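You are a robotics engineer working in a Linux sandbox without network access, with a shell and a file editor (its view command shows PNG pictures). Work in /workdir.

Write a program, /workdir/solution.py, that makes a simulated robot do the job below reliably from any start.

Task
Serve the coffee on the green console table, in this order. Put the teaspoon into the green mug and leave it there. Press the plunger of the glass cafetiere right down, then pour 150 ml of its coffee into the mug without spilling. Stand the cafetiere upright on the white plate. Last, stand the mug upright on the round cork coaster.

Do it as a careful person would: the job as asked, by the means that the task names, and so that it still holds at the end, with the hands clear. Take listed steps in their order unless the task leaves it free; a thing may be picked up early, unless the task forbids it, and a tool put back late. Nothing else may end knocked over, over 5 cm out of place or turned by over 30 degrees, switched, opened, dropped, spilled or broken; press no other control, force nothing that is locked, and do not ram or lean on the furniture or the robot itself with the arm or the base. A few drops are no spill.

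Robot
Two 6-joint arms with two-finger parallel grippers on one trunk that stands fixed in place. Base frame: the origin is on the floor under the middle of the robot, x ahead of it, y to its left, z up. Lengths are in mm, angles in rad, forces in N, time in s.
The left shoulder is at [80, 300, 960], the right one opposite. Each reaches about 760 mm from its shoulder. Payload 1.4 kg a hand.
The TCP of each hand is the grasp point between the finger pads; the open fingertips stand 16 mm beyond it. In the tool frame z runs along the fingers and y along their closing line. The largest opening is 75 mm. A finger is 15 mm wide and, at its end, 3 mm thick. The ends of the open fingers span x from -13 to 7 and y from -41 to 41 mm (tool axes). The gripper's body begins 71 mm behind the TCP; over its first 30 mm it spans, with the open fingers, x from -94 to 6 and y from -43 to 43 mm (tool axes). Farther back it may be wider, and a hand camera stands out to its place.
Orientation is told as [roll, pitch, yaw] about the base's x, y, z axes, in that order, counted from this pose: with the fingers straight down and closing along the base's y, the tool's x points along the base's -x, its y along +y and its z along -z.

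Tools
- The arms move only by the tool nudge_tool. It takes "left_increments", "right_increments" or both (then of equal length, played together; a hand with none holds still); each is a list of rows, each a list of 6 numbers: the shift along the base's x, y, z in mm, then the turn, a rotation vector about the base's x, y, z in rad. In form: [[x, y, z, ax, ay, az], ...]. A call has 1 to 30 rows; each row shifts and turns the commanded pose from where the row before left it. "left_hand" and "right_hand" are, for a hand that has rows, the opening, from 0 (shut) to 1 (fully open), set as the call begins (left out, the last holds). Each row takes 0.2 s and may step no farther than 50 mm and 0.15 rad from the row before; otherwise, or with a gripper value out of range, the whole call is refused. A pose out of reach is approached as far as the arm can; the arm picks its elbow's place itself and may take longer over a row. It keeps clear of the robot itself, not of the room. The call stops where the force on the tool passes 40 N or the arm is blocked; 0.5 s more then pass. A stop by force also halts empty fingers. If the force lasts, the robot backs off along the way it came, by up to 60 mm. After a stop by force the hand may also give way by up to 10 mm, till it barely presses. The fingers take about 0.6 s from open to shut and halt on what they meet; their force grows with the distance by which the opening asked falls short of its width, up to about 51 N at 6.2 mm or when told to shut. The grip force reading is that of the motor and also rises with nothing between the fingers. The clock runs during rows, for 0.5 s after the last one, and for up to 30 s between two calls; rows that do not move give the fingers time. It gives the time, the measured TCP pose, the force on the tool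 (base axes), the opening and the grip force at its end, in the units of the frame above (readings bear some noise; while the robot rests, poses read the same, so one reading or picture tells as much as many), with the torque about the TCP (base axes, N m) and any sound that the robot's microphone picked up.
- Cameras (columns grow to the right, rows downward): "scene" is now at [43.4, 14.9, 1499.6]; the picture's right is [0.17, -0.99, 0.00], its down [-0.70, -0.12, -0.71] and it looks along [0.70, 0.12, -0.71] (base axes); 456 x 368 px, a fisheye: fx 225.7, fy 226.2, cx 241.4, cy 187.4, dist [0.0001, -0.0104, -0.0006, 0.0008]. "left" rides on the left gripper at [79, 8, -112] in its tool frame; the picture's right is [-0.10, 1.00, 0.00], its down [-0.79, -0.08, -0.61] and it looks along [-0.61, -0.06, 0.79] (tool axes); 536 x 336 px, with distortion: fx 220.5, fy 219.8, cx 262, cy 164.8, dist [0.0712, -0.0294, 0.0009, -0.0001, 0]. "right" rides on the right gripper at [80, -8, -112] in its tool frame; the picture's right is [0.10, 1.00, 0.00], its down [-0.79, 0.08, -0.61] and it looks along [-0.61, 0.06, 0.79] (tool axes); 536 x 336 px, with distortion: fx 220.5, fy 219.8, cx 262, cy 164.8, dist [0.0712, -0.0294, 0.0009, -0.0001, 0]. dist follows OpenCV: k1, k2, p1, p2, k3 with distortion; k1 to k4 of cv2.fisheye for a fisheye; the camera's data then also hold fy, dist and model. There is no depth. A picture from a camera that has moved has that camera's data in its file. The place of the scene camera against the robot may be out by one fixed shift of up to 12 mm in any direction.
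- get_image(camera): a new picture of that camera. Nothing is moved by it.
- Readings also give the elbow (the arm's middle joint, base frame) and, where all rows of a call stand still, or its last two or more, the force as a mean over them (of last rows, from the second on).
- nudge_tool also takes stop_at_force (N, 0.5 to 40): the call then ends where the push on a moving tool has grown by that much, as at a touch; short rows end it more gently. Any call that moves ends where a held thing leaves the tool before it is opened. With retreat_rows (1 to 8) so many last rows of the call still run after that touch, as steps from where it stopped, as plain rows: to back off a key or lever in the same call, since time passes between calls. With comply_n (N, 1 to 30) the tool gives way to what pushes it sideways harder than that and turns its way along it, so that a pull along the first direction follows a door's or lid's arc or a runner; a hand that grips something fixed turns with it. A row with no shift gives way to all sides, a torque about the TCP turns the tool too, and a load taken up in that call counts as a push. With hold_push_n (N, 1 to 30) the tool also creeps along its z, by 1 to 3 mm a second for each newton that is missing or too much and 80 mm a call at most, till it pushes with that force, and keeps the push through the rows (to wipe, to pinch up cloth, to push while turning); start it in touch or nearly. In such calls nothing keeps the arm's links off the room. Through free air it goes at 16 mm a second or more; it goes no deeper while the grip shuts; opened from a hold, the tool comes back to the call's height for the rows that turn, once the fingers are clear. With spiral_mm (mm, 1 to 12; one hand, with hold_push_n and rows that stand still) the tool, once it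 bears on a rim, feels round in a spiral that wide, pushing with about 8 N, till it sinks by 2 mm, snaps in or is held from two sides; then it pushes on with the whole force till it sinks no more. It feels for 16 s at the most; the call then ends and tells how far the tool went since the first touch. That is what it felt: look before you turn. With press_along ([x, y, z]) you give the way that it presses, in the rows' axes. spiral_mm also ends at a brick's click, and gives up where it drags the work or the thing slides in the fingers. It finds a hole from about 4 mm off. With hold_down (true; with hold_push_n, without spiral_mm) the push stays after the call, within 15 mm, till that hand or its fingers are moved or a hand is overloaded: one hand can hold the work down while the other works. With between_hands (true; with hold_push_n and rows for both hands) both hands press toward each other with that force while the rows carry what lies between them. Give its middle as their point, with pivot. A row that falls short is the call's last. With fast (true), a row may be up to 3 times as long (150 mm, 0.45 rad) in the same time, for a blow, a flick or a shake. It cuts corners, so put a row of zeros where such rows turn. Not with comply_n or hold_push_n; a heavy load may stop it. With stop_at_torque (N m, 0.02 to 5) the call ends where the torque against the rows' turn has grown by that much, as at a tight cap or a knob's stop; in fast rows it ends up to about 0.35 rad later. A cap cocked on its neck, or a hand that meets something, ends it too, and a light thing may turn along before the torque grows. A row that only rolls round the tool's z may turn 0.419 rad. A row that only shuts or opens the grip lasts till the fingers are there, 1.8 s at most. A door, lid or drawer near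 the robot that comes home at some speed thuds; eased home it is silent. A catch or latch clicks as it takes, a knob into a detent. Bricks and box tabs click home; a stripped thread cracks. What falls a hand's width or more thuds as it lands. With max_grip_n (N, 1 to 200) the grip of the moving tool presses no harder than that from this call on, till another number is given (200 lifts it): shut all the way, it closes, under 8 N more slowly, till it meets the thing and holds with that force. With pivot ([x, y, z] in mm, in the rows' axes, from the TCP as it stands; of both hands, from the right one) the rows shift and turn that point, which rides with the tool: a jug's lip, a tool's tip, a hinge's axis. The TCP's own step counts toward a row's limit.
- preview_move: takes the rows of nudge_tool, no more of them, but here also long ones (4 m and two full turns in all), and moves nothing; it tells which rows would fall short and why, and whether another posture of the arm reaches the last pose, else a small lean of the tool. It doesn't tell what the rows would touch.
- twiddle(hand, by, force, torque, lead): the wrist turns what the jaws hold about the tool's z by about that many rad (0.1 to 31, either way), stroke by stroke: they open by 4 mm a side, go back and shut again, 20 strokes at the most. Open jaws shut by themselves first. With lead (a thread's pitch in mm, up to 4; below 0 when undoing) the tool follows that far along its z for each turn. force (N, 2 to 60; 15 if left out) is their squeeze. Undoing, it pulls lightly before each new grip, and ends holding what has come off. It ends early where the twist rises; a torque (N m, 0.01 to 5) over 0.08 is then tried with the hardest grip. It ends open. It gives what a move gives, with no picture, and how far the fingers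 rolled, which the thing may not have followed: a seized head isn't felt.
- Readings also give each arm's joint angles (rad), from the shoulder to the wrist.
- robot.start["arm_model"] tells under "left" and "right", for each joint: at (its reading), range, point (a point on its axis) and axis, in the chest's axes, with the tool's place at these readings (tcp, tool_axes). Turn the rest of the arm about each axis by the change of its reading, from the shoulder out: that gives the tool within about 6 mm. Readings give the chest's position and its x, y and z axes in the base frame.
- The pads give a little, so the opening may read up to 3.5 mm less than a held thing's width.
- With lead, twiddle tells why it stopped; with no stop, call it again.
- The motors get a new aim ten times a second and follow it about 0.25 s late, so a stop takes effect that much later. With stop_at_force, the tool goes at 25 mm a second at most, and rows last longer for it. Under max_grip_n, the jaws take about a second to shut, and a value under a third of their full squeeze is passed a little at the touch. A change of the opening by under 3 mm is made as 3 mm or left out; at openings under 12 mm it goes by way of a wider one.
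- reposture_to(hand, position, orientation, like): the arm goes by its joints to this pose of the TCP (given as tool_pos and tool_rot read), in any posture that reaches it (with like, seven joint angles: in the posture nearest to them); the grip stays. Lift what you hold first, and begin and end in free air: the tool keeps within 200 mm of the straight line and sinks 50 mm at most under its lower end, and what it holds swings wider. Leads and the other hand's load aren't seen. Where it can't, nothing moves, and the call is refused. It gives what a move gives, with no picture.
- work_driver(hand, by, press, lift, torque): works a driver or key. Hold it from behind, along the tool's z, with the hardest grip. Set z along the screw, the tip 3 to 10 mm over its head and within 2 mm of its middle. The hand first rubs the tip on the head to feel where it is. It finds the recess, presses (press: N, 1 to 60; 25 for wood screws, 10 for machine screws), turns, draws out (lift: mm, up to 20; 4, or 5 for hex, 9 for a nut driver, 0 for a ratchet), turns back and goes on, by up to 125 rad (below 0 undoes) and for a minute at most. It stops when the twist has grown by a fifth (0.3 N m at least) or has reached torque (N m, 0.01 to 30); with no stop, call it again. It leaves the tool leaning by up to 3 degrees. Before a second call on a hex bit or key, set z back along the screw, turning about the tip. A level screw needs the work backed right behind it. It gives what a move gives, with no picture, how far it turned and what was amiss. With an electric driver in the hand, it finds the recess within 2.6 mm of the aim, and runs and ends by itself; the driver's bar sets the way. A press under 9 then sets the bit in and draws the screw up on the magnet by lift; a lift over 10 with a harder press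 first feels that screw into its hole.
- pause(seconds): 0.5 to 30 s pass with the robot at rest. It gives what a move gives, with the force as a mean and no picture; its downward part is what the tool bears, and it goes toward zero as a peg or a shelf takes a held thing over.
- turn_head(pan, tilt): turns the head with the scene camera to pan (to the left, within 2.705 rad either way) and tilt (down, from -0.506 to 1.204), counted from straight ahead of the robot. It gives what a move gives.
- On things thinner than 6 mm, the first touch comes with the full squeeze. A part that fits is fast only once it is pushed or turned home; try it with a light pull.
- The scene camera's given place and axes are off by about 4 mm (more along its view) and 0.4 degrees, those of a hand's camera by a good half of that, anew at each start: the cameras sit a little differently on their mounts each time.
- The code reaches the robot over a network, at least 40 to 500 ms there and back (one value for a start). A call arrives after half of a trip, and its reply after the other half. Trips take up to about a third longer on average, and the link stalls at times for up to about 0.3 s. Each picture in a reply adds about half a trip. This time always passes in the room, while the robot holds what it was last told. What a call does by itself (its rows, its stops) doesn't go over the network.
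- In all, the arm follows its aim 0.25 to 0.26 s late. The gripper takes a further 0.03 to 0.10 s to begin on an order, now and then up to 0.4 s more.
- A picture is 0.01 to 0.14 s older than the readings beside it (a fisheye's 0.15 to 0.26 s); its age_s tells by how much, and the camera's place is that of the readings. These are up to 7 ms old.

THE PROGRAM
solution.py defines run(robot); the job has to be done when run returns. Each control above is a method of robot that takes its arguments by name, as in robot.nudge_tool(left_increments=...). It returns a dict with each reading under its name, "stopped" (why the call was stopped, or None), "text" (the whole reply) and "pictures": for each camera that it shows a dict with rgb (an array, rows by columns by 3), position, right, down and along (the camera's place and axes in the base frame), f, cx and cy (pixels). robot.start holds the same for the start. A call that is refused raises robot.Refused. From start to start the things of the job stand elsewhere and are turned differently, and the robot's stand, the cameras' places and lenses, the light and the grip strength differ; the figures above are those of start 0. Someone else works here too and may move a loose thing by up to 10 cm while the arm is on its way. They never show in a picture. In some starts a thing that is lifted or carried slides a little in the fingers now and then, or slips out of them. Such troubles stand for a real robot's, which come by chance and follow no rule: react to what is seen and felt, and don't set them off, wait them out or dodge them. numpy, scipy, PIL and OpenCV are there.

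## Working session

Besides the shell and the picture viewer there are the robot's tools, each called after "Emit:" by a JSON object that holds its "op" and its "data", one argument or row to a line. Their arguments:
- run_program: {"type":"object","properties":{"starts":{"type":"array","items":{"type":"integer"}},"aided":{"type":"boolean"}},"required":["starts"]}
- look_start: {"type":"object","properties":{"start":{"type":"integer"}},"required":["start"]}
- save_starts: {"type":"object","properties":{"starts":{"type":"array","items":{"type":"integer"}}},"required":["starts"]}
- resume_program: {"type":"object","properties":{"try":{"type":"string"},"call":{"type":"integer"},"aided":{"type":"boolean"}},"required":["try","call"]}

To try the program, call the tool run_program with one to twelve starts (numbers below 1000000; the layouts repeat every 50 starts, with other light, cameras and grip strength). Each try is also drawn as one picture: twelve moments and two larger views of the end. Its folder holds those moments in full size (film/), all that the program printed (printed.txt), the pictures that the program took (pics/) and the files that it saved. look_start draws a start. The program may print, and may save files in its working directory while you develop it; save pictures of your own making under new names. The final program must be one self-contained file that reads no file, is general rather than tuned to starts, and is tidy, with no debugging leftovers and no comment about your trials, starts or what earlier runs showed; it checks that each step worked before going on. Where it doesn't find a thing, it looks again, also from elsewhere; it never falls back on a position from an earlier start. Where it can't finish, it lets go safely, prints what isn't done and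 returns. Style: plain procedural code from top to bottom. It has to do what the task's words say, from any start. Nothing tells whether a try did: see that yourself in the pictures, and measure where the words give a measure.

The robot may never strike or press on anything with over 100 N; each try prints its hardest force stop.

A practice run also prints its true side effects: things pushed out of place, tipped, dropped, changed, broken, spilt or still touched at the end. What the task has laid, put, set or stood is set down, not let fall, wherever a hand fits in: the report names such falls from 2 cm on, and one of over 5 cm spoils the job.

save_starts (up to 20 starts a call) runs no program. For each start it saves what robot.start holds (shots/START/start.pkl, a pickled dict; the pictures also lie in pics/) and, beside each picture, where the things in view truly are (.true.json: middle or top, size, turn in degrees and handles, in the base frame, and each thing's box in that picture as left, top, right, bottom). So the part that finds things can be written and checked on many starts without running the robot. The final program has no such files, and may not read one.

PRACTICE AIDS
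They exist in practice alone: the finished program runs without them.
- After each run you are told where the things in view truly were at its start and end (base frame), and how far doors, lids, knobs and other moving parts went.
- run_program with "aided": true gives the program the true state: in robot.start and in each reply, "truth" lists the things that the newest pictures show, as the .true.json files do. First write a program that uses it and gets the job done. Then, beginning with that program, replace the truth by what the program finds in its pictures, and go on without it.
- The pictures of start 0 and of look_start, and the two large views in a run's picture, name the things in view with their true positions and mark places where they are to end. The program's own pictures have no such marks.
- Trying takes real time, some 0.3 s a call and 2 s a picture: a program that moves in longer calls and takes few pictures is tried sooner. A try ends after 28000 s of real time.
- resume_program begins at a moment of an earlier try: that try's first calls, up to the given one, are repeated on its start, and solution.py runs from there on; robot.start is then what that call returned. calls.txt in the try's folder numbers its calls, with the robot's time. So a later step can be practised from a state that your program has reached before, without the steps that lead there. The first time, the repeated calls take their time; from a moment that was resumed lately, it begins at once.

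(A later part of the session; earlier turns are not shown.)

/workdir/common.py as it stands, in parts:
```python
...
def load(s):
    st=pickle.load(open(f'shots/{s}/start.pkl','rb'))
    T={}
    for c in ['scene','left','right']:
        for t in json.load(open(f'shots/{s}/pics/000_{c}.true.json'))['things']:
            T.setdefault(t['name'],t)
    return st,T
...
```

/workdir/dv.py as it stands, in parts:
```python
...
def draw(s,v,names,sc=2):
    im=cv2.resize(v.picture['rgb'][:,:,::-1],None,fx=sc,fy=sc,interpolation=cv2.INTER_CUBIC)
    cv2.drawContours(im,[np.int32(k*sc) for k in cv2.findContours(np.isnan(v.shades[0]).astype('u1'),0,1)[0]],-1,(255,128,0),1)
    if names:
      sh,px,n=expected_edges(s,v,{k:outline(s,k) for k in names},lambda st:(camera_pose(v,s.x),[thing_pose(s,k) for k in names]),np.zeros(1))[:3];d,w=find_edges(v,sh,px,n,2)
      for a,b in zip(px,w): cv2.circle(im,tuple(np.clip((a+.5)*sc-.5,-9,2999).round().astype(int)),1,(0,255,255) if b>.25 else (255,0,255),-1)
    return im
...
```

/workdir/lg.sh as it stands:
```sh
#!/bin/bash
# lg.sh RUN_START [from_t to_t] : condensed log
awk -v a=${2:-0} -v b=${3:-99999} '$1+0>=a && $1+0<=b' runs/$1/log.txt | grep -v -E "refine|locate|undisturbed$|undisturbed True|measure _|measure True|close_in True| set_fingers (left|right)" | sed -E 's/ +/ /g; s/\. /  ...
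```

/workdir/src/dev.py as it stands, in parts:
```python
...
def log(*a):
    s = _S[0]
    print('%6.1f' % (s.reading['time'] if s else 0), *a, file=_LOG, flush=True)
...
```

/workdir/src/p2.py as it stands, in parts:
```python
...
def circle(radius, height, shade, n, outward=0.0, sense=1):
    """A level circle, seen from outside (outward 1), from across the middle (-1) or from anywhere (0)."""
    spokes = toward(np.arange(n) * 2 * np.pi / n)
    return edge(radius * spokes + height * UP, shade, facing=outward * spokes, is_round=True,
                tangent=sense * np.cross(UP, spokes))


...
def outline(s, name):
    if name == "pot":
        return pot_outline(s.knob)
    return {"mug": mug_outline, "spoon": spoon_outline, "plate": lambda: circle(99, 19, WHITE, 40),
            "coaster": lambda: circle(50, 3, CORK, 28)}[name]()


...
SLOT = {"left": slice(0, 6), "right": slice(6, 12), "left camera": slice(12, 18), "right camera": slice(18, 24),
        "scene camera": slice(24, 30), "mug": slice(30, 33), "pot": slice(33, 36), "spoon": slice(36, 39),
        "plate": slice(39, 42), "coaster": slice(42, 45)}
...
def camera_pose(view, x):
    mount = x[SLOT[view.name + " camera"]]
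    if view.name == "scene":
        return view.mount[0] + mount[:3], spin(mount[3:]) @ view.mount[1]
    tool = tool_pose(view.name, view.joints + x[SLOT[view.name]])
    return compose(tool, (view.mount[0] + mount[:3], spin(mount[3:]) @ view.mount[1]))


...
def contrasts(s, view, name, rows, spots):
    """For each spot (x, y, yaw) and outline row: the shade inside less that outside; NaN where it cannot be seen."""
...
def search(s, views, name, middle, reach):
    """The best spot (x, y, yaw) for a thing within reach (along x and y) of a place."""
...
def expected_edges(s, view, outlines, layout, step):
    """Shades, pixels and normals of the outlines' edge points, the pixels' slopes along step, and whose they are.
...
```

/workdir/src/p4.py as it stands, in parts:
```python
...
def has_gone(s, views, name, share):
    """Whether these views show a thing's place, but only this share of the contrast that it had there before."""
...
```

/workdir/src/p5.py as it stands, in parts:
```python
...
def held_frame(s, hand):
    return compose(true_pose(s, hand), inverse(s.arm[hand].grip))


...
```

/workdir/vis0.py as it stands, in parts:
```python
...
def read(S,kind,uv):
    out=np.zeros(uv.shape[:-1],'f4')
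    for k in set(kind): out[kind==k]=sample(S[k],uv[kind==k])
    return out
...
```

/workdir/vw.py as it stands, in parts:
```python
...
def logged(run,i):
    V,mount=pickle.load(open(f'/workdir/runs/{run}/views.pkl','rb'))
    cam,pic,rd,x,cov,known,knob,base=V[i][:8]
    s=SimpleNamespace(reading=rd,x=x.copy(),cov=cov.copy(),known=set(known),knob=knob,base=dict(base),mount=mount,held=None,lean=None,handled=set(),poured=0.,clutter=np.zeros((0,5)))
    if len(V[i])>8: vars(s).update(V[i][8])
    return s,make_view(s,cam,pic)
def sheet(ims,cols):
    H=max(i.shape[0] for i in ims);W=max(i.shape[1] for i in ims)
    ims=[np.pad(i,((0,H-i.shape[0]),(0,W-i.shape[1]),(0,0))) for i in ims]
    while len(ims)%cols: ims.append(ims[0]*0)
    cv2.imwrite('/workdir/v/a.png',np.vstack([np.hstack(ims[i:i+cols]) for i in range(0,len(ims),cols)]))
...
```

```bash
cd /workdir; grep -v locate runs/031_start126/log.txt | sed -E 's/ +/ /g' | cut -c1-220 | sed -n 10,48p
```

```text
 12.5 pic 3 left
 12.5 pic 4 right
 12.5 refine scene coa [-0.4 -0.1 0. ]/0.74 mug [-0.3 -0.2 -0. ]/0.59 pla [-0.8 0.2 -0. ]/0.63 
 12.5 refine left coa [-3.4 -1.6 -0. ]/0.77 mug [-1.6 -0.4 -4.5]/0.39 pla [-0.2 1. -0. ]/0.65 [-0.5 1.7 -1. 0. -0.3 -1.1]
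 12.5 refine right coa [-0.7 -0.8 0. ]/0.39 mug [-1.5 -0.4 -0.1]/0.29 pla [-3.5 0.5 -0.1]/0.65 [ 0.2 2.1 -0.6 -1.2 -1.3 1.5]
 12.5 refine scene coa [-0.6 -0.3 0. ]/0.73 mug [-1.4 -0.9 -0.7]/0.55 pla [-0.4 1.1 -0. ]/0.71 pot [ 1.2 -0.5 -0.3]/0.41 spo [ 0. 0.1 -0.3]/0.64 
 12.5 refine left coa [-2.5 -1.5 -0. ]/0.89 mug [-1.4 0.7 -0.1]/0.54 pla [-0.9 1.2 -0. ]/0.70 pot [-0.8 1.2 0.3]/0.45 spo [-0.7 0.9 0.3]/0.78 [-1.8 2.6 -1.7 -0.3 -0.9 -1.9]
 12.5 refine right coa [ 0. -0.3 0. ]/0.38 mug [ 0.2 -0.5 0. ]/0.52 pla [ 0.3 -1.1 -0. ]/0.70 pot [-1.5 0.7 0.3]/0.33 spo [-0.1 -0.2 0. ]/0.39 [ 0.4 2.1 -0.3 -1.6 -1.4 1.5]
 12.5 refine left coa [-2.5 0.1 -0. ]/0.35 mug [-1.5 -0.5 -1.4]/0.51 pla [-0.1 0.1 0. ]/0.00 pot [-1.3 -0. 0.6]/0.26 spo [-1.1 -1.7 0.7]/0.89 [-0.8 1.7 -1.2 0.9 -0.9 -1.2]
 12.5 refine right coa [-0.2 -0.3 0. ]/0.00 mug [-0.6 -0.4 -0.1]/0.41 pla [-3.7 1.1 -0.1]/0.46 pot [-1.3 -0.5 -0.2]/0.18 spo [-1.6 0.6 -0.2]/0.51 [-0.3 1.3 -0.5 0.1 -1. 0.9]
 12.5 AT coaster [557.7 363.3 2. ] mug [567.3 158.4 52.6] plate [ 507.7 -348.9 -2.3] pot [556.4 -6.1 -31.3] spoon [451.5 24.7 -74.6] knob 327.0 lean None ml 0
 12.5 SNAP 1 calls 10
 12.5 spoon_into_mug
 12.5 pinch_spoon left <[-78. -2. 17.] h31 p78 r31>
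 12.5 close_in left spoon <[-78. -2. 17.] h31 p78 r31> _ 26.00
 12.5 travel left <[417. 133. 973.] h-44 p78 r31> 26.00
 45.3 . l 25 <[417. 133. 973.] h-44 p78 r31> err [ 0.7 -1.3 0.9] [-0.1 -0.5 0.2] lag 3 F [-2.1, 1.7, 0.5] gap 26.0 0.1 w0.0 
 45.3 undisturbed
 45.3 pic 5 scene
 45.3 pic 6 right
 45.3 -> undisturbed False
 45.3 -> close_in False
 45.3 -> pinch_spoon False
 45.3 -> spoon_into_mug False
 45.3 travel left <[ 310. 410. 1100.] h-25 p38 r0> gap=0
 52.0 . l 26 <[ 310. 410. 1100.] h-25 p38 r-0> err [-0.6 -0.8 -1. ] [ 0.1 0.2 -0.1] lag 3 F [2.1, 0.3, 1.9] gap 0.0 39.2 w0.0 
 52.0 pic 7 scene
 52.0 pic 8 left
 52.0 pic 9 right
 52.0 refine scene coa [-0.1 -0.1 0. ]/0.72 mug [-0.4 -0. -0.1]/0.55 pla [ 0. 0.1 -0. ]/0.74 pot [-0.1 -0.1 -0.1]/0.46 spo [-0.2 0.1 -0.2]/0.64 
 52.0 refine left coa [-1.2 -0.2 -0. ]/0.86 mug [-1.1 0.1 0. ]/0.53 pla [-0.2 0.5 -0. ]/0.70 pot [-0.9 0.3 0.2]/0.45 spo [-0.7 -0. -0. ]/0.75 [-0.9 1.5 -1.3 1.1 -0.8 -0.9]
 52.0 refine right coa [-0.1 -0.1 0. ]/0.37 mug [-0.1 -0.2 -0. ]/0.53 pla [-0.5 -0.1 -0. ]/0.71 pot [-0.5 -0. 0.2]/0.32 spo [-0.3 0. -0. ]/0.39 [-0.1 1.2 -0.3 -0. -1.1 0.9]
 52.0 refine scene coa [-0.1 -0.1 0. ]/0.72 mug [-0.3 -0. -0. ]/0.56 pla [ 0. 0.1 -0. ]/0.75 pot [-0.1 -0.1 -0.1]/0.46 spo [-0.1 0.1 -0.1]/0.64 
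 52.0 refine left coa [-0.5 -0.4 -0. ]/0.87 mug [-0.7 0.1 0. ]/0.54 pla [-0.2 0.4 -0. ]/0.70 pot [-0.5 0.3 0.1]/0.46 spo [-0.4 0.1 -0. ]/0.75 [-1. 1.4 -1.2 1.1 -0.8 -1. ]
 52.0 refine right coa [-0.1 -0.1 0. ]/0.37 mug [-0. -0.2 0. ]/0.53 pla [-0.3 -0.2 -0. ]/0.71 pot [-0.4 0. 0.2]/0.32 spo [-0.2 0. -0. ]/0.39 [-0. 1.1 -0. -0.2 -1.1 1. ]
 52.0 AT coaster [555.7 362.2 2. ] mug [564.7 158.2 52.6] plate [ 506.6 -348.1 -2.5] pot [554. -5.7 -30.8] spoon [449.6 25.1 -74.9] knob 327.0 lean None ml 0
 52.0 SNAP 2 calls 17
 52.0 spoon_into_mug
 52.0 pinch_spoon left <[-83. 0. 17.] h-0 p70 r-0>
```

```bash
cd /workdir; ./lg.sh 031_start111 204 252; echo; ./lg.sh 031_start110 143 275 | grep -v -E "pic |part" | head -90
```

```text
 204.7  l 32 <[310 410 1100] h-25 p38 r-0> err [-0.9 -0.8 -1] [-0.1 0.2 -0.1] lag 2 F [2.2,3.0,5.0] gap 0.0 41.5 w0.0 
 204.7 pic 32 scene
 204.7 pic 33 left
 204.7 pic 34 right
 204.7 AT coaster [453.3 297.8 -4.1] mug [498.3 80.8 12.5] plate [502.3 -338.2 1.5] pot [608.9 -74.7 -130.3] knob 209.0 lean 63 ml 0
 204.7 SNAP 5 calls 90
 204.7 pour_coffee
 204.7 place_mug
 204.7 -> place_mug True
 204.7 take_pot
 204.7 close_in right pot <[95 11 72] h90 p18 r0> _ 41.00
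 204.7 travel right <[483 -93 1004] h-40 p18 r0> 41.00
 222.4  r 36 <[483 -93 1004] h-40 p18 r-0> err [0.4 -2 -1.3] [0.1 -0.2 0.2] lag 5 F [-1.8,-4.2,0.7] gap 40.6 0.1 w0.0 
 222.4 pic 35 scene
 222.4 pic 36 left
 222.4 pic 37 right
 225.6  r 4 <[527 -130 988] h-37 p18 r0> err [-1 -1.6 -5.5] [-0.5 0.4 -0.2] lag 6 F [3.2,4.0,0.4] gap 40.6 0.0 w0.0 
 225.6 pic 38 scene
 225.6 pic 39 left
 225.6 pic 40 right
 228.3  r 1 <[527 -130 988] h-37 p18 r0> err [-0.5 -0.9 -2] [-0.1 0.3 0.2] lag 10 F [-0.4,-0.5,-2.6] gap 40.6 0.1 w0.0 
 230.2  r 6 <[564 -157 984] h-37 p18 r-0> err [-0.7 -2.6 6.2] [-0 -0.3 -0.3] lag 7 F [-3.3,-1.6,1.0] gap 40.3 0.0 w0.0 
 231.2  r 1 <[564 -157 984] h-37 p18 r-0> err [-0.7 -0.3 5.4] [0.2 -0.9 -0.5] lag 14 F [-4.2,-1.6,2.4] gap 40.3 0.0 w0.0 
 233.1 -> set_fingers 11.90
 233.1 -> take_pot True
 233.1 peep -0.35 _
 233.1 travel left <[457 120 1180] h-51 p42 r-90> 0
 239.6  l 26 <[457 120 1180] h-51 p42 r-90> err [0.1 -0.8 4.4] [-0.2 -0.9 -0.1] lag 5 F [0.1,1.3,-1.3] gap 0.0 41.9 w0.0 
 239.6 pic 41 left
 239.6 part mug [0 1 0.3] 0.61
 239.6 LEAN None
 239.6 ML 0 tilt 1.2
 239.6 -> peep True
 247.2  r 29 <[494 -104 1089] h-18 p13 r-44> err [6.7 -11 51.6] [20.7 -12.5 -0.5] lag 0 F [0.1,-0.1,0.0] gap 0.0 42.0 w8.7 stopped in row 27 (right hand): the held thing 
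 247.2 release right
 247.2 let_go right 41.00 [10.3 -0 -96.5]
 248.2  r 1 <[500 -115 1140] h-14 p7 r-21> err [-0 -0 -0] [-0 -0 -0.1] lag 0 F [0.3,-0.2,0.1] gap 0.0 41.4 w0.0 
 249.7 -> set_fingers 41.50
 251.8  r 7 <[405 -95 1142] h-14 p7 r-21> err [-0.2 -0.4 -0.8] [-0.2 0.1 -0.1] lag 3 F [3.4,3.1,1.7] gap 41.5 0.0 w0.0 
 251.8 -> pour_coffee False
 251.8 travel left <[310 410 1100] h-25 p38 r0> gap=0

 143.7  l 34 <[310 410 1100] h-25 p38 r-0> err [-2.2 -2.6 -1.9] [-0.3 0.5 0.2] lag 4 F [0.9,-2.7,-1.0] gap 0.0 42.8 w0.0 
 143.7 AT coaster [415.3 345.8 -2] mug [530.9 90.5 62.6] plate [408.9 -339.8 -0.5] pot [416.2 -65.3 -107] knob 209.0 lean -51 ml 0
 143.7 SNAP 4 calls 66
 143.7 pour_coffee
 143.7 place_mug
 143.7 -> place_mug True
 143.7 take_pot
 143.7 close_in right pot <[95 11 72] h90 p18 r0> _ 41.00
 143.7 travel right <[308 -132 1004] h-17 p18 r0> 41.00
 157.9  r 37 <[308 -132 1004] h-17 p18 r-0> err [-0.4 -0.8 -1.7] [0.2 0 -0.1] lag 2 F [-0.6,0.4,3.6] gap 40.7 0.1 w0.0 
 160.9  r 4 <[359 -148 988] h-15 p18 r-0> err [0.5 -0.8 -2.1] [-0.3 -0.1 -0.1] lag 3 F [-1.3,1.3,2.9] gap 40.7 0.0 w0.0 
 163.5  r 1 <[359 -148 988] h-15 p18 r-0> err [-0.4 -0.9 -1.8] [-0.1 0.6 -0] lag 6 F [0.6,-0.2,-3.8] gap 40.7 0.1 w0.0 
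 165.4  r 6 <[404 -159 984] h-15 p18 r-0> err [-1.8 -0.5 -2.7] [-0.3 0.7 0.3] lag 7 F [-5.1,-2.7,-2.4] gap 40.7 0.1 w0.0 
 166.9 -> set_fingers 11.50
 166.9 -> take_pot True
 166.9 peep -0.35 _
 166.9 travel left <[499 131 1138] h-61 p36 r-90> 0
 173.4  l 26 <[499 131 1138] h-61 p36 r-90> err [2.9 -2 3.1] [-0.1 -1.1 0.1] lag 3 F [-0.3,0.7,0.1] gap 0.0 43.3 w0.0 
 173.4 LEAN 12
 173.4 ML 0 tilt 1.5
 173.4 -> peep True
 180.7  r 29 <[525 -96 1089] h-18 p13 r-44> err [-2.1 0.9 -7] [-0.8 1.8 0.9] lag 69 F [-7.4,-9.3,-14.8] gap 11.5 56.0 w8.7 
 181.6  r 1 <[525 -96 1089] h-18 p13 r-44> err [0.9 1.6 1.3] [0.4 -0.5 0.3] lag 69 F [-0.6,-0.6,-9.0] gap 11.5 56.6 w9.3 
 181.6 fill_mug -1.66
 181.6 pour_on -1.66 0.79
 181.6 ML 0 tilt 44.6
 183.5  r 4 <[521 -99 1088] h-18 p13 r-46> err [0.2 1.3 -4.1] [-0.2 0.7 0.3] lag 69 F [-3.2,-4.4,-12.2] gap 11.5 56.4 w9.3 
 183.5 ML 0 tilt 46.6
 185.3  r 4 <[518 -101 1091] h-18 p13 r-47> err [0.8 1.9 -5.7] [-0.6 0.4 0] lag 70 F [0.6,-1.1,-9.6] gap 11.5 56.1 w9.3 
 185.3 ML 0 tilt 48.2
 187.2  r 4 <[518 -100 1094] h-19 p12 r-48> err [-0.6 1.3 -6.3] [-0.5 0.8 0.3] lag 70 F [-0.1,-0.2,-10.6] gap 11.5 56.2 w9.3 
 187.2 ML 0 tilt 49.5
 189.1  r 4 <[516 -101 1096] h-19 p12 r-50> err [0.5 1.7 -5.9] [-0.1 0.6 0.3] lag 68 F [-5.2,-6.3,-12.6] gap 11.5 55.7 w9.3 
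 189.1 ML 0 tilt 50.3
 190.9  r 4 <[516 -100 1099] h-19 p12 r-51> err [-1.1 -0.1 -3.9] [-0.3 0.5 0] lag 65 F [-3.7,-4.3,-11.7] gap 11.5 55.9 w9.3 
 190.9 ML 0 tilt 51.9
 192.8  r 4 <[516 -99 1102] h-19 p11 r-52> err [0.3 1.1 -0.4] [0.1 -0.4 -0.1] lag 65 F [-4.5,-4.6,-9.5] gap 11.5 56.2 w9.3 
 192.8 ML 0 tilt 52.7
 194.7  r 4 <[516 -98 1105] h-20 p11 r-53> err [-1.7 0.6 -1.9] [-0.3 0.3 0.2] lag 62 F [-2.9,-3.8,-9.5] gap 11.5 55.2 w9.3 
 194.7 ML 0 tilt 54.5
 196.6  r 4 <[516 -96 1108] h-20 p11 r-55> err [0.8 0.7 1.5] [0.3 -0.7 -0.2] lag 61 F [-2.3,-2.6,-8.5] gap 11.5 56.1 w9.3 
 196.6 ML 0 tilt 55.0
 198.6  r 4 <[517 -95 1111] h-20 p10 r-56> err [-2.1 -0.3 -1.8] [-0.6 0.4 -0.2] lag 61 F [-2.7,-2.6,-9.0] gap 11.5 56.0 w9.3 
 198.6 ML 0 tilt 57.4
 200.5  r 4 <[515 -93 1110] h-20 p10 r-57> err [0.2 1.9 0.5] [0.1 -0.6 -0] lag 61 F [-3.2,-3.0,-11.1] gap 11.5 55.6 w9.3 
 200.5 ML 0 tilt 57.9
 202.4  r 4 <[515 -91 1113] h-20 p10 r-59> err [-1.1 -0.8 -1.4] [-0.2 0.3 -0.2] lag 58 F [-6.4,-8.1,-13.0] gap 11.5 55.6 w9.3 
 202.4 ML 0 tilt 59.6
 204.3  r 4 <[514 -89 1113] h-21 p9 r-60> err [-0.7 -0.1 0.8] [0.2 -0.1 -0.2] lag 59 F [-4.2,-5.1,-10.4] gap 11.5 56.4 w9.3 
 204.3 ML 0 tilt 60.4
 206.2  r 4 <[515 -88 1116] h-21 p9 r-61> err [-0.1 0.1 2.7] [0.5 -0.7 -0.3] lag 56 F [-3.3,-3.8,-13.1] gap 11.5 56.9 w9.3 
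 206.2 ML 0 tilt 61.4
 208.1  r 4 <[515 -86 1119] h-21 p9 r-62> err [-1.3 -1.7 2.2] [0.3 -0.4 -0.3] lag 56 F [-4.2,-5.1,-10.8] gap 11.5 56.3 w9.3 
 208.1 ML 0 tilt 62.8
 210.0  r 4 <[515 -85 1121] h-21 p8 r-64> err [-1.1 -0.6 4] [0.6 -0.6 -0.4] lag 53 F [-3.9,-4.6,-11.1] gap 11.5 56.3 w9.3 
 210.0 ML 0 tilt 63.8
 211.8  r 4 <[514 -81 1121] h-21 p8 r-65> err [-1.2 -1.4 5.2] [1 -0.9 -0.3] lag 51 F [-4.1,-4.6,-10.7] gap 11.5 56.1 w9.3 
 211.8 ML 0 tilt 64.7
 213.7  r 4 <[514 -80 1123] h-22 p8 r-66> err [-0.7 -1.1 7] [0.9 -1.2 -0.6] lag 49 F [-3.7,-5.1,-10.4] gap 11.5 56.0 w9.3 
 213.7 ML 0 tilt 66.1
 215.6  r 4 <[514 -78 1126] h-22 p7 r-67> err [-1.5 -1.2 4.9] [0.9 -1 -0.6] lag 50 F [-4.2,-4.9,-10.2] gap 11.5 55.6 w9.3 
 215.6 ML 0 tilt 67.4
 217.5  r 4 <[513 -74 1125] h-22 p7 r-69> err [-1.6 -1.6 8.9] [1.3 -1.6 -0.7] lag 46 F [-2.0,-3.8,-8.3] gap 11.5 55.7 w9.3 
 217.5 ML 0 tilt 68.3
 219.3  r 4 <[514 -72 1128] h-22 p6 r-70> err [-1.5 -0.3 4.3] [0.4 -0.7 -0.2] lag 44 F [-2.4,-3.1,-6.7] gap 11.5 56.0 w8.3 
 219.3 ML 0 tilt 70.5
 221.3  r 4 <[513 -69 1127] h-22 p6 r-71> err [0.5 -0.1 3.8] [0.3 -0.6 -0.5] lag 44 F [-5.2,-6.2,-10.2] gap 11.5 56.0 w8.3 
 221.3 ML 0 tilt 71.9
 223.2  r 4 <[513 -66 1129] h-22 p6 r-72> err [-1 -1.2 5.1] [0.7 -1.1 -0.6] lag 42 F [-4.4,-5.6,-8.7] gap 11.5 56.2 w8.3 
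 223.2 ML 0 tilt 72.8
 225.0  r 4 <[513 -64 1131] h-22 p5 r-74> err [-1 -1.2 6.2] [1.1 -1.2 -0.9] lag 40 F [-4.2,-3.9,-9.0] gap 11.5 55.7 w8.3 
 225.0 ML 0 tilt 73.7
 226.9  r 4 <[513 -62 1133] h-23 p5 r-75> err [-1.9 -2 7] [1 -1.1 -0.6] lag 39 F [-4.4,-4.7,-8.9] gap 11.5 56.3 w8.3 
 226.9 ML 0 tilt 75.1
 228.8  r 4 <[513 -60 1135] h-23 p5 r-76> err [-1.7 -0.7 12.6] [1.2 -1.9 -0.6] lag 33 F [0.7,0.4,-4.7] gap 11.5 56.1 w8.3 
 228.8 ML 0 tilt 76.2
 230.8  r 4 <[513 -58 1137] h-23 p4 r-77> err [-0.4 -0.4 2.8] [0.4 -0.4 -0.6] lag 35 F [-7.5,-9.3,-10.0] gap 11.5 55.6 w7.2 
 230.8 ML 0 tilt 78.4
 232.7  r 4 <[514 -55 1139] h-23 p4 r-79> err [-1.1 -1.3 6.3] [0.6 -0.5 -0.6] lag 31 F [-1.6,-2.7,-5.5] gap 11.5 56.3 w7.2 
 232.7 ML 0 tilt 79.4
 234.6  r 4 <[514 -53 1141] h-23 p3 r-80> err [-1.6 -1.4 6.4] [0.6 -0.7 -0.5] lag 30 F [-3.4,-3.6,-7.5] gap 11.5 55.7 w7.2 
 234.6 ML 0 tilt 80.8
 236.5  r 4 <[514 -50 1143] h-23 p3 r-81> err [-1.4 -1.3 5.8] [0.6 -0.8 -0.3] lag 31 F [-3.4,-4.9,-6.9] gap 11.5 56.9 w7.2 
 236.5 ML 0 tilt 82.1
 238.4  r 4 <[514 -48 1144] h-23 p3 r-82> err [-2.1 -1.8 6.5] [0.8 -0.6 -0.6] lag 30 F [-4.9,-3.9,-7.9] gap 11.5 56.1 w7.2 
 238.4 ML 0 tilt 83.1
 240.2  r 4 <[515 -45 1146] h-23 p2 r-84> err [-1.8 -1.8 6.3] [0.4 -0.7 -0.5] lag 30 F [-2.5,-4.1,-6.8] gap 11.5 55.9 w7.2 
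 240.2 ML 0 tilt 84.9
 242.1  r 4 <[515 -42 1148] h-23 p2 r-85> err [-1.9 -1.4 7.5] [0.4 -0.7 -0.5] lag 28 F [-3.7,-4.3,-7.6] gap 11.5 55.9 w7.2 
 242.1 ML 0 tilt 86.2
```

```bash
cd /workdir; python vw.py 031_start126 1.3 2 2 5 4 6
```

```text
(no output)
```

View /workdir/v/a.png

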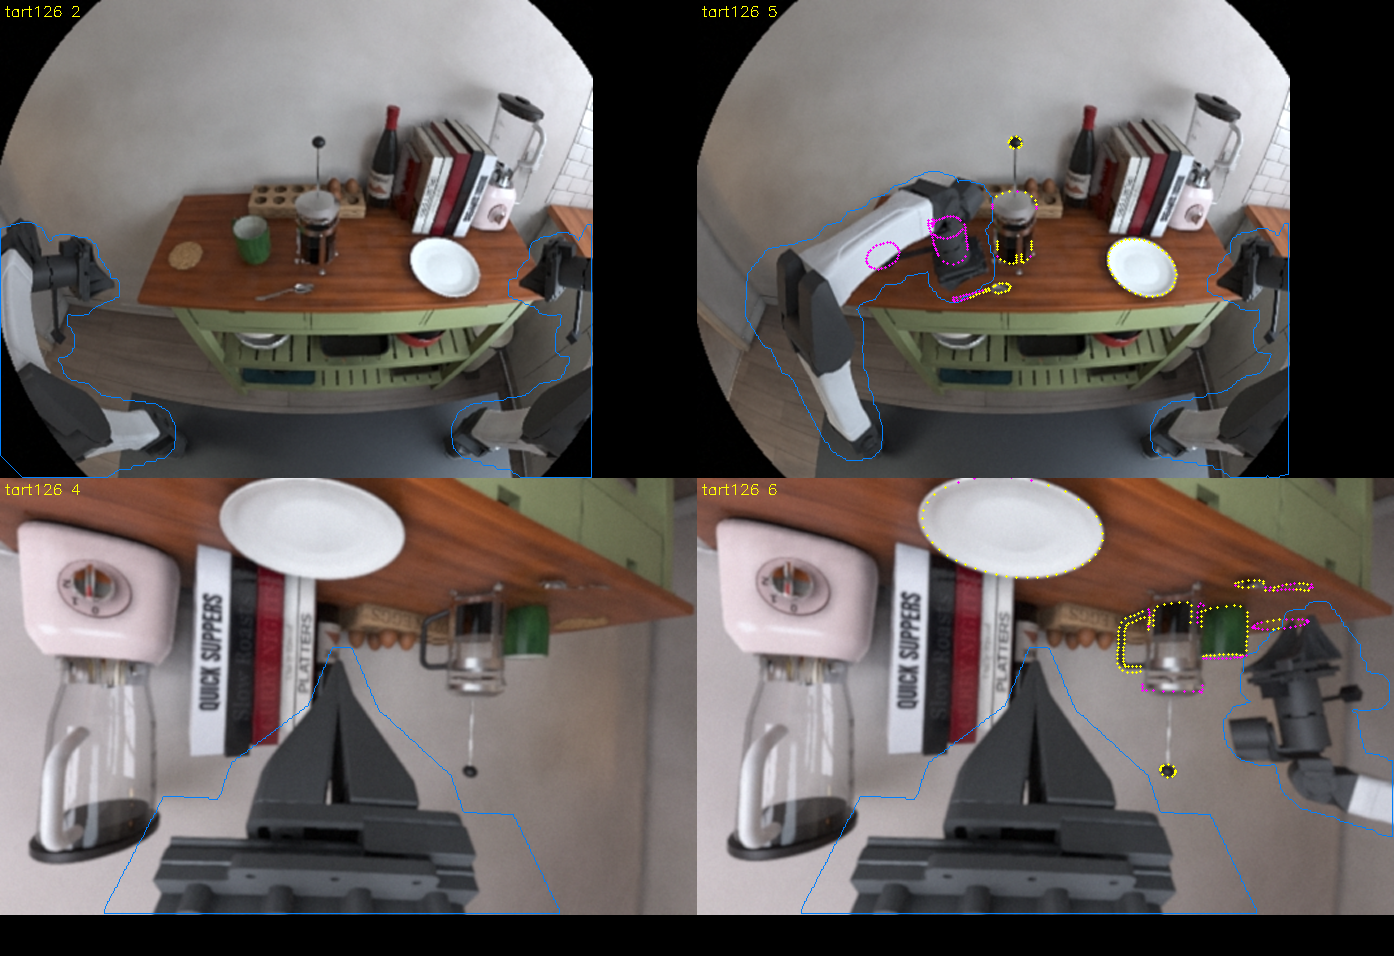

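```bash
cd /workdir; cat vw.py; awk '$1>=173 && $1<=260' runs/031_start110/log.txt | grep -E "pic|part" | sed -E 's/ +/ /g' | paste - - - | cut -c1-120 | awk 'NR%4==1'
```

```text
# vw.py RUN scale cols idx[:names]... : draw logged views (estimate as before the refine; with + after refine)
exec(open('/workdir/dv.py').read())
def logged(run,i):
    V,mount=pickle.load(open(f'/workdir/runs/{run}/views.pkl','rb'))
    cam,pic,rd,x,cov,known,knob,base=V[i][:8]
    s=SimpleNamespace(reading=rd,x=x.copy(),cov=cov.copy(),known=set(known),knob=knob,base=dict(base),mount=mount,held=None,lean=None,handled=set(),poured=0.,clutter=np.zeros((0,5)))
    if len(V[i])>8: vars(s).update(V[i][8])
    return s,make_view(s,cam,pic)
def sheet(ims,cols):
    H=max(i.shape[0] for i in ims);W=max(i.shape[1] for i in ims)
    ims=[np.pad(i,((0,H-i.shape[0]),(0,W-i.shape[1]),(0,0))) for i in ims]
    while len(ims)%cols: ims.append(ims[0]*0)
    cv2.imwrite('/workdir/v/a.png',np.vstack([np.hstack(ims[i:i+cols]) for i in range(0,len(ims),cols)]))
if __name__=='__main__':
    run,sc,cols=sys.argv[1],float(sys.argv[2]),int(sys.argv[3]);ims=[]
    for a in sys.argv[4:]:
        r=run
        if '/' in a: r,a=a.split('/')
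        s,v=logged(r,int(a.strip('+-')))
        if '+' in a: refine(s,v,sorted(s.known))
        im=draw(s,v,[] if '-' in a else sorted(s.known),sc);cv2.putText(im,r[-7:]+' '+a,(4,16),0,.5,(0,255,255),1);ims.append(im)
    sheet(ims,cols)
 173.4 pic 34 left	 173.4 part mug [-0.3 0.5 1.3] 0.39	 181.6 pic 35 left
 187.2 part mug [-1.1 0.3 2.2] 0.47	 187.2 part knob [4.5 3.3 2.9] 0.33	 189.1 pic 39 left
 194.7 part mug [-1. 0.5 2. ] 0.47	 194.7 part knob [ 2.9 -0.6 4.3] 0.36	 196.6 pic 43 left
 202.4 part mug [-1. 0.6 2. ] 0.46	 202.4 part knob [ 2. -1. 5.7] 0.46	 204.3 pic 47 left
 210.0 part mug [-1. 0.7 2.2] 0.48	 210.0 part knob [ 1.8 -2.9 5.5] 0.38	 211.8 pic 51 left
 217.5 part mug [-0.8 0.6 2.4] 0.48	 217.5 part knob [ 1.4 -2.2 3.7] 0.40	 219.3 pic 55 left
 225.0 part mug [-0.7 0.4 2.1] 0.47	 225.0 part knob [ 1. -4.8 5.5] 0.30	 226.9 pic 59 left
 232.7 part mug [-0.8 0.8 2.3] 0.47	 232.7 part knob [-0.6 -7.5 9.6] 0.27	 234.6 pic 63 left
 240.2 part mug [-0.7 0.6 2.1] 0.46	 240.2 part knob [ 6. -9.4 14.4] 0.27	 242.1 pic 67 left
 247.8 part mug [-0.6 0.8 1.6] 0.46	 247.8 part knob [ 5.8 24.7 2.7] 0.41	 249.6 pic 71 left
```

```bash
cd /workdir; python vw.py 031_start110 1.3 2 35- 55- 63- 71-; cat > /tmp/t.py <<'EOF'
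exec(open('/workdir/vw.py').read().split("if __name__")[0])
run='031_start126'
for sn,idx in((1,(5,6)),(2,(10,11)),(3,(15,16))):
  d=pickle.load(open(f'/workdir/runs/{run}/snap_{sn}.pkl','rb'))
  vs=[logged(run,i) for i in idx];s=vs[0][0];s.seen=d['seen']
  for n in sorted(s.known):
    o=[]
    for _,v in vs:
        f=contrasts(s,v,n,outline(s,n),s.x[None,SLOT[n]])[0];b=s.seen[v.name,n];sh=np.isfinite(f+b);o.append('%s n%d now %.1f before %.1f all %.1f'%(v.name,sh.sum(),f[sh].sum(),b[sh].sum(),np.nansum(b)))
    print(n,has_gone(s,[v for _,v in vs],n,.4),o)
EOF
python /tmp/t.py
```

```text
coaster True ['scene n0 now 0.0 before 0.0 all 20.1', 'right n13 now 1.7 before 4.5 all 9.5']
mug False ['scene n0 now 0.0 before 0.0 all 33.4', 'right n37 now 18.8 before 18.5 all 18.3']
plate False ['scene n40 now 29.4 before 29.3 all 29.3', 'right n35 now 24.2 before 24.0 all 24.5']
pot False ['scene n49 now 23.6 before 23.4 all 24.1', 'right n105 now 31.6 before 31.3 all 31.3']
spoon False ['scene n19 now 12.0 before 12.4 all 25.2', 'right n40 now 14.3 before 15.0 all 15.0']
coaster True ['scene n0 now 0.0 before 0.0 all 20.2', 'right n14 now 1.1 before 4.4 all 10.3']
mug False ['scene n0 now 0.0 before 0.0 all 34.1', 'right n39 now 20.7 before 20.7 all 20.7']
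plate False ['scene n40 now 30.3 before 30.2 all 30.2', 'right n35 now 24.8 before 24.9 all 24.9']
pot False ['scene n53 now 24.5 before 24.5 all 24.5', 'right n105 now 33.4 before 34.0 all 34.0']
spoon False ['scene n31 now 19.1 before 19.7 all 25.5', 'right n40 now 15.5 before 15.6 all 15.6']
coaster True ['scene n0 now 0.0 before 0.0 all 19.8', 'right n14 now 1.5 before 5.2 all 12.0']
mug False ['scene n0 now 0.0 before 0.0 all 34.5', 'right n38 now 20.6 before 19.9 all 20.3']
plate False ['scene n40 now 30.8 before 30.7 all 30.7', 'right n34 now 23.6 before 23.8 all 24.8']
pot False ['scene n53 now 24.4 before 24.4 all 24.4', 'right n105 now 33.8 before 34.6 all 34.6']
spoon False ['scene n30 now 18.1 before 19.0 all 25.4', 'right n40 now 14.6 before 14.6 all 14.6']
```

View /workdir/v/a.png

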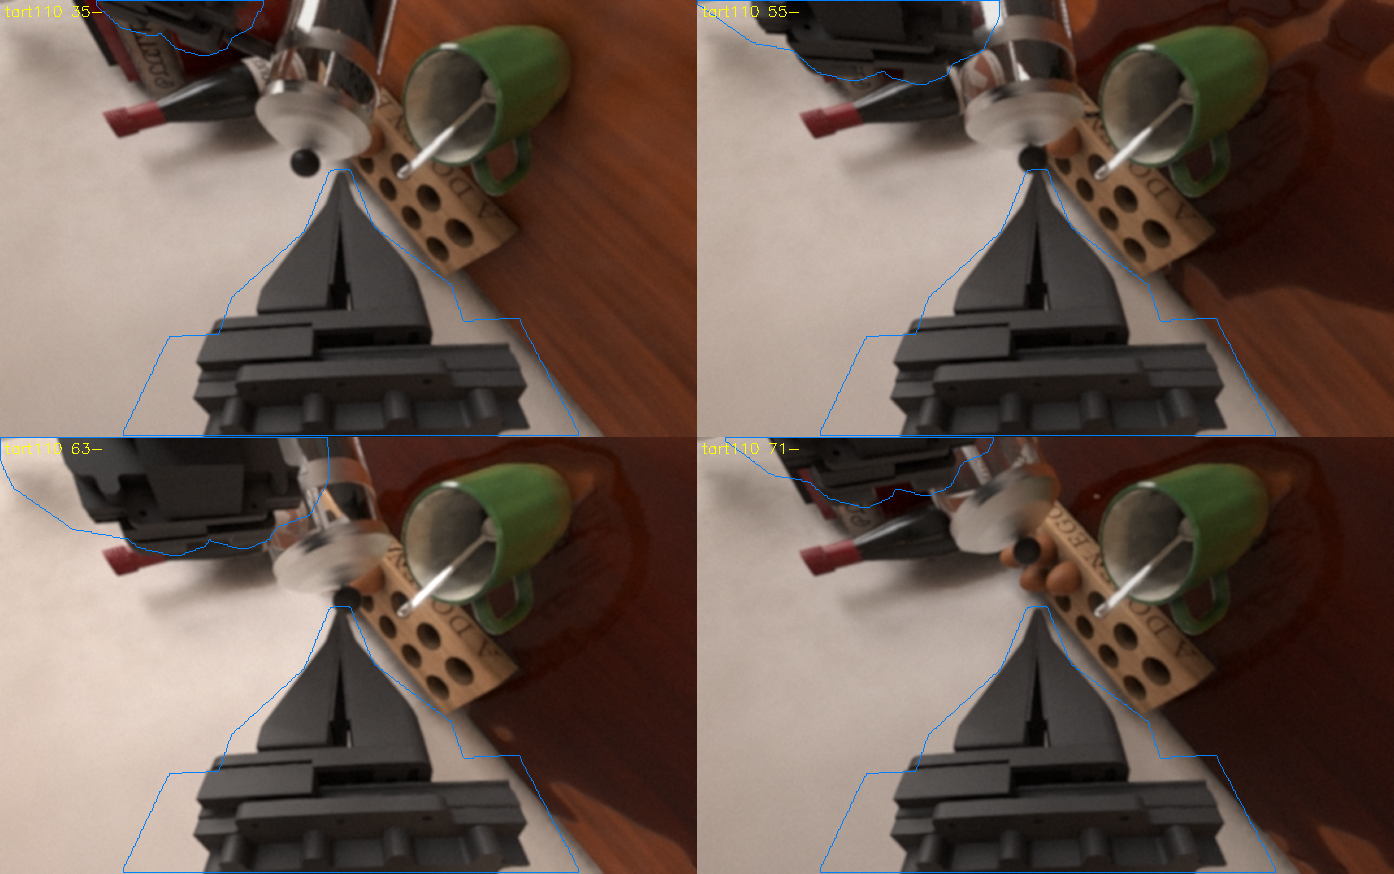

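```bash
cd /workdir; cat > ov2.py <<'EOF'
# ov2.py RUN scale cols idx.. : draw the held thing as believed
exec(open('/workdir/vw.py').read().split("if __name__")[0])
def drawheld(s,v,fr,sc,col=(0,255,255),im=None):
    if im is None: im=draw(s,v,[],sc)
    sh,px,n=expected_edges(s,v,{s.held:outline(s,s.held)},lambda st:(camera_pose(v,s.x),[fr]),np.zeros(1))[:3]
    for a in px: cv2.circle(im,tuple(np.clip((a+.5)*sc-.5,-9,2999).round().astype(int)),1,col,-1)
    return im
if __name__=='__main__':
    run,sc,cols=sys.argv[1],float(sys.argv[2]),int(sys.argv[3]);ims=[]
    for a in sys.argv[4:]:
        r=run
        if '/' in a: r,a=a.split('/')
        s,v=logged(r,int(a));im=drawheld(s,v,held_frame(s,'right' if s.held=='pot' else 'left'),sc);cv2.putText(im,r[-7:]+' '+a,(4,16),0,.5,(0,255,255),1);ims.append(im)
    sheet(ims,cols)
EOF
awk '$1>=252 && $1<=275' runs/031_start110/log.txt | grep -E "pic|set_down" | tail -8;  grep -B3 -A1 "ML 0 tilt 4[45]" runs/031_start125/log.txt | grep pic | head -1; python ov2.py 031_start110 1.3 2 35 47 031_start125/38 031_start125/50
```

```text
 256.2     pic 72 left
 264.4       set_down right [538.4 -23.9  -1.7]
 264.4         pic 73 right
 184.5       pic 36 left
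```

View /workdir/v/a.png

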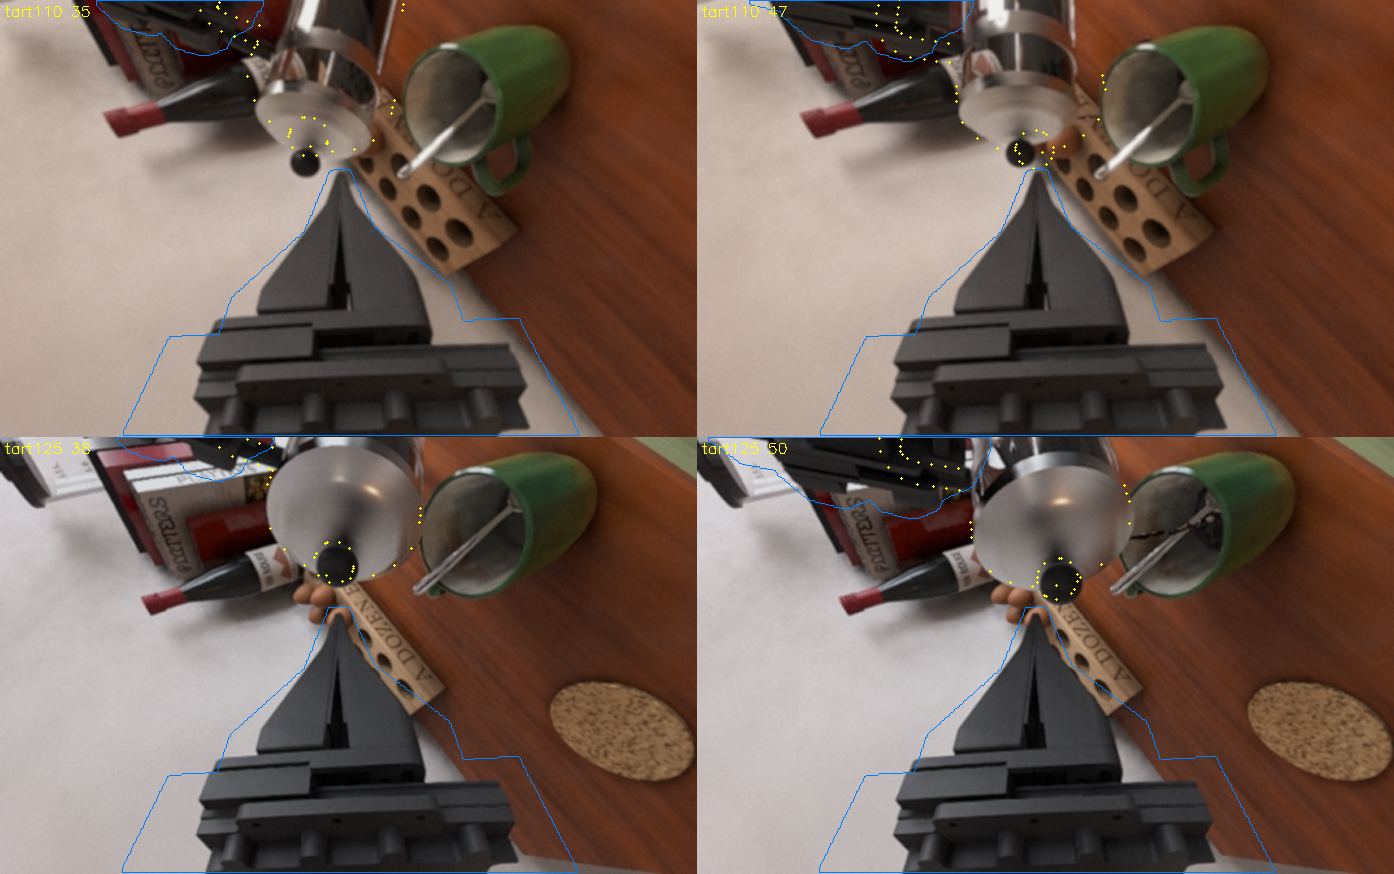

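```bash
cd /workdir; grep -A1 "set_down right" runs/031_start110/log.txt runs/031_start125/log.txt | grep pic | sed -E 's/ +/ /g'; ls runs/031_start111/film; python ov2.py 031_start110 1.3 2 73 031_start125/$(grep -A1 "set_down right" runs/031_start125/log.txt | grep pic | awk '{print $3}') $(grep -A1 "set_down right" runs/031_start110/log.txt | grep pic | awk '{print $3}' | sed -n 2,3p)
```

```text
runs/031_start110/log.txt- 264.4 pic 73 right
runs/031_start110/log.txt- 412.9 pic 122 right
runs/031_start110/log.txt- 563.7 pic 171 right
runs/031_start110/log.txt- 625.6 pic 182 right
runs/031_start125/log.txt- 229.1 pic 62 right
00_0s.png
01_64s.png
02_109s.png
03_160s.png
04_226s.png
05_344s.png
06_457s.png
07_507s.png
08_590s.png
09_669s.png
10_778s.png
11_886s.png
```

View /workdir/v/a.png

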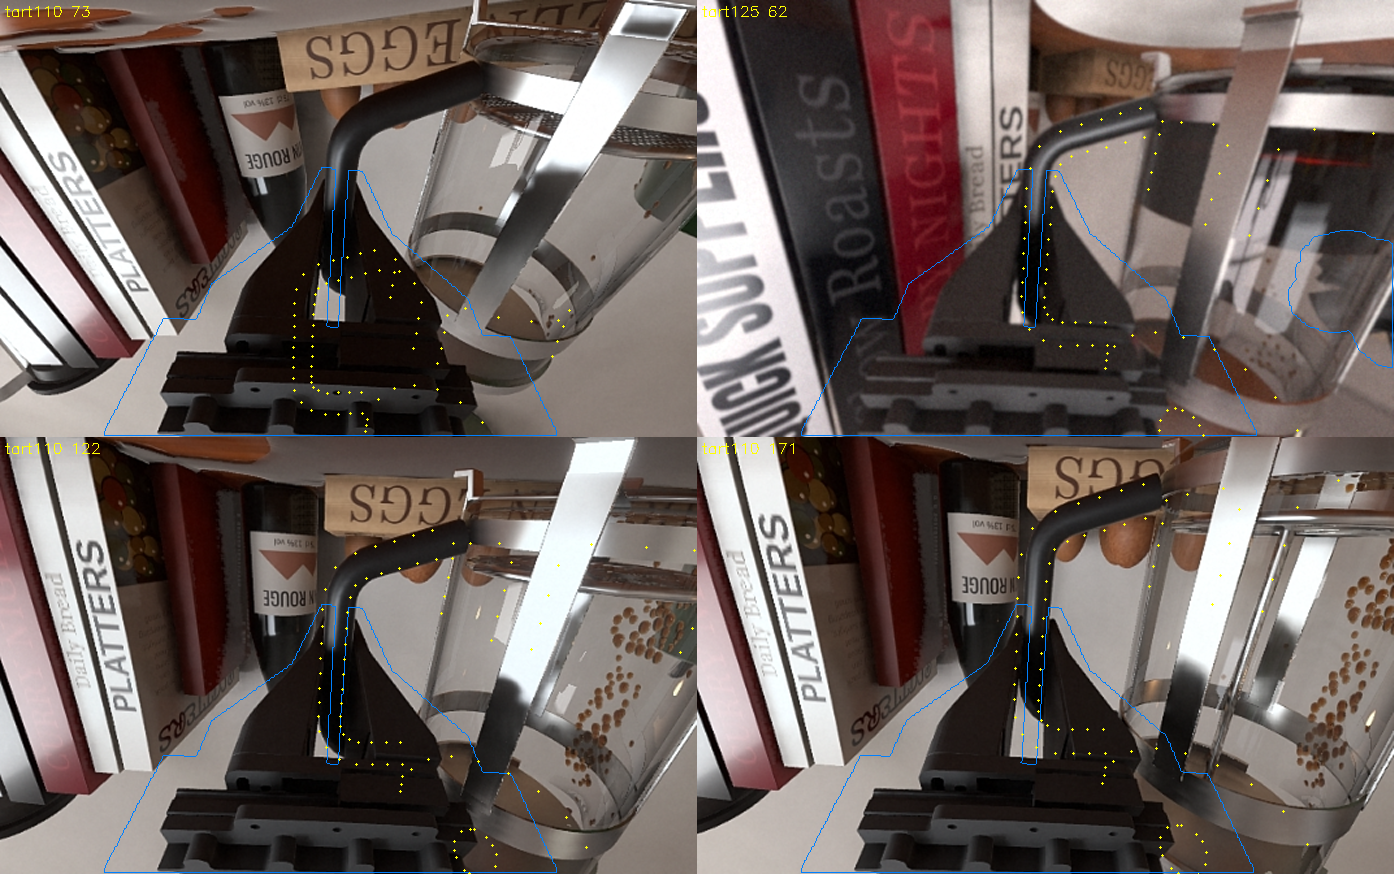

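```bash
cd /workdir; grep -c "left the tool" runs/0[23]*/log.txt | grep -v ":0"; grep -H "left the tool" runs/0[23]*/log.txt | sed -E 's/ +/ /g; s/err.*gap/gap/' | cut -c1-150; echo; python - <<'EOF'
import re,glob
for f in sorted(glob.glob('/workdir/runs/0[23]*/log.txt')):
    o=[]
    for l in open(f):
        m=re.search(r'^ *([\d.]+) .*gap ([\d.]+) ([\d.]+) w([\d.-]+)',l)
        if m and .5<float(m[2])<20 and float(m[3])<45: o.append((m[1],m[2],m[3],m[4]))
    if o: print(f[14:-8],o[:6])
EOF
sed -n 1,5p runs/031_start111/calls.txt; sed -n 100,108p runs/031_start111/calls.txt | cut -c1-250
```

```text
runs/024_start14/log.txt:2
runs/029_start0/log.txt:1
runs/029_start43/log.txt:1
runs/030_start100/log.txt:1
runs/031_start110/log.txt:1
runs/031_start111/log.txt:2
runs/031_start124/log.txt:1
runs/031_start138/log.txt:1
runs/031_start140/log.txt:2
runs/024_start14/log.txt: 43.8 . l 31 <[ 630. 77. 1147.] h-39 p16 r-20> gap 0.0 41.7 w0.0 stopped in row 15 (left hand): the held thing left the tool;
runs/024_start14/log.txt: 43.8 -> travel stopped in row 15 (left hand): the held thing left the tool; the commanded pose is now the measured one
runs/029_start0/log.txt: 250.9 . l 5 <[ 482. 43. 1024.] h-20 p47 r9> gap 0.0 39.0 w5.0 stopped in row 5 (left hand): the held thing left the tool; the
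runs/029_start43/log.txt: 46.2 . l 4 <[557. 48. 953.] h6 p50 r-9> gap 0.0 41.6 w0.0 stopped in row 4 (left hand): the held thing left the tool; the co
runs/030_start100/log.txt: 270.6 . l 15 <[ 444. 253. 1026.] h-21 p47 r9> gap 0.0 39.7 w4.0 stopped in row 5 (left hand): the held thing left the tool;
runs/031_start110/log.txt: 686.4 . r 29 <[ 525. -96. 1089.] h-18 p13 r-44> gap 0.0 33.0 w8.7 stopped in row 7 (right hand): the held thing left the to
runs/031_start111/log.txt: 247.2 . r 29 <[ 494. -104. 1089.] h-18 p13 r-44> gap 0.0 42.0 w8.7 stopped in row 27 (right hand): the held thing left the 
runs/031_start111/log.txt: 402.4 . l 5 <[ 448. 130. 1024.] h-29 p48 r6> gap 0.0 44.7 w3.4 stopped in row 5 (left hand): the held thing left the tool; 
runs/031_start124/log.txt: 182.5 . l 15 <[ 518. 44. 1024.] h28 p24 r4> gap 0.0 43.7 w4.2 stopped in row 9 (left hand): the held thing left the tool; t
runs/031_start138/log.txt: 201.3 . l 1 <[ 596. 165. 1024.] h-36 p35 r-5> gap 0.0 42.8 w0.0 stopped in row 1 (left hand): the held thing left the tool;
runs/031_start140/log.txt: 48.0 . l 21 <[ 563. 220. 1137.] h9 p18 r-2> gap 0.0 40.8 w0.0 stopped in row 7 (left hand): the held thing left the tool; t
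runs/031_start140/log.txt: 48.0 -> travel stopped in row 7 (left hand): the held thing left the tool; the commanded pose is now the measured one

1 1.7 s nudge_tool
2 3.4 s nudge_tool
3 3.6 s get_image
4 4.0 s get_image
5 8.1 s nudge_tool
100 228.3 s nudge_tool
101 230.2 s nudge_tool
102 231.2 s nudge_tool
103 233.1 s nudge_tool
104 239.6 s nudge_tool
105 239.8 s get_image
106 247.2 s nudge_tool
107 248.2 s nudge_tool
108 249.7 s nudge_tool
```

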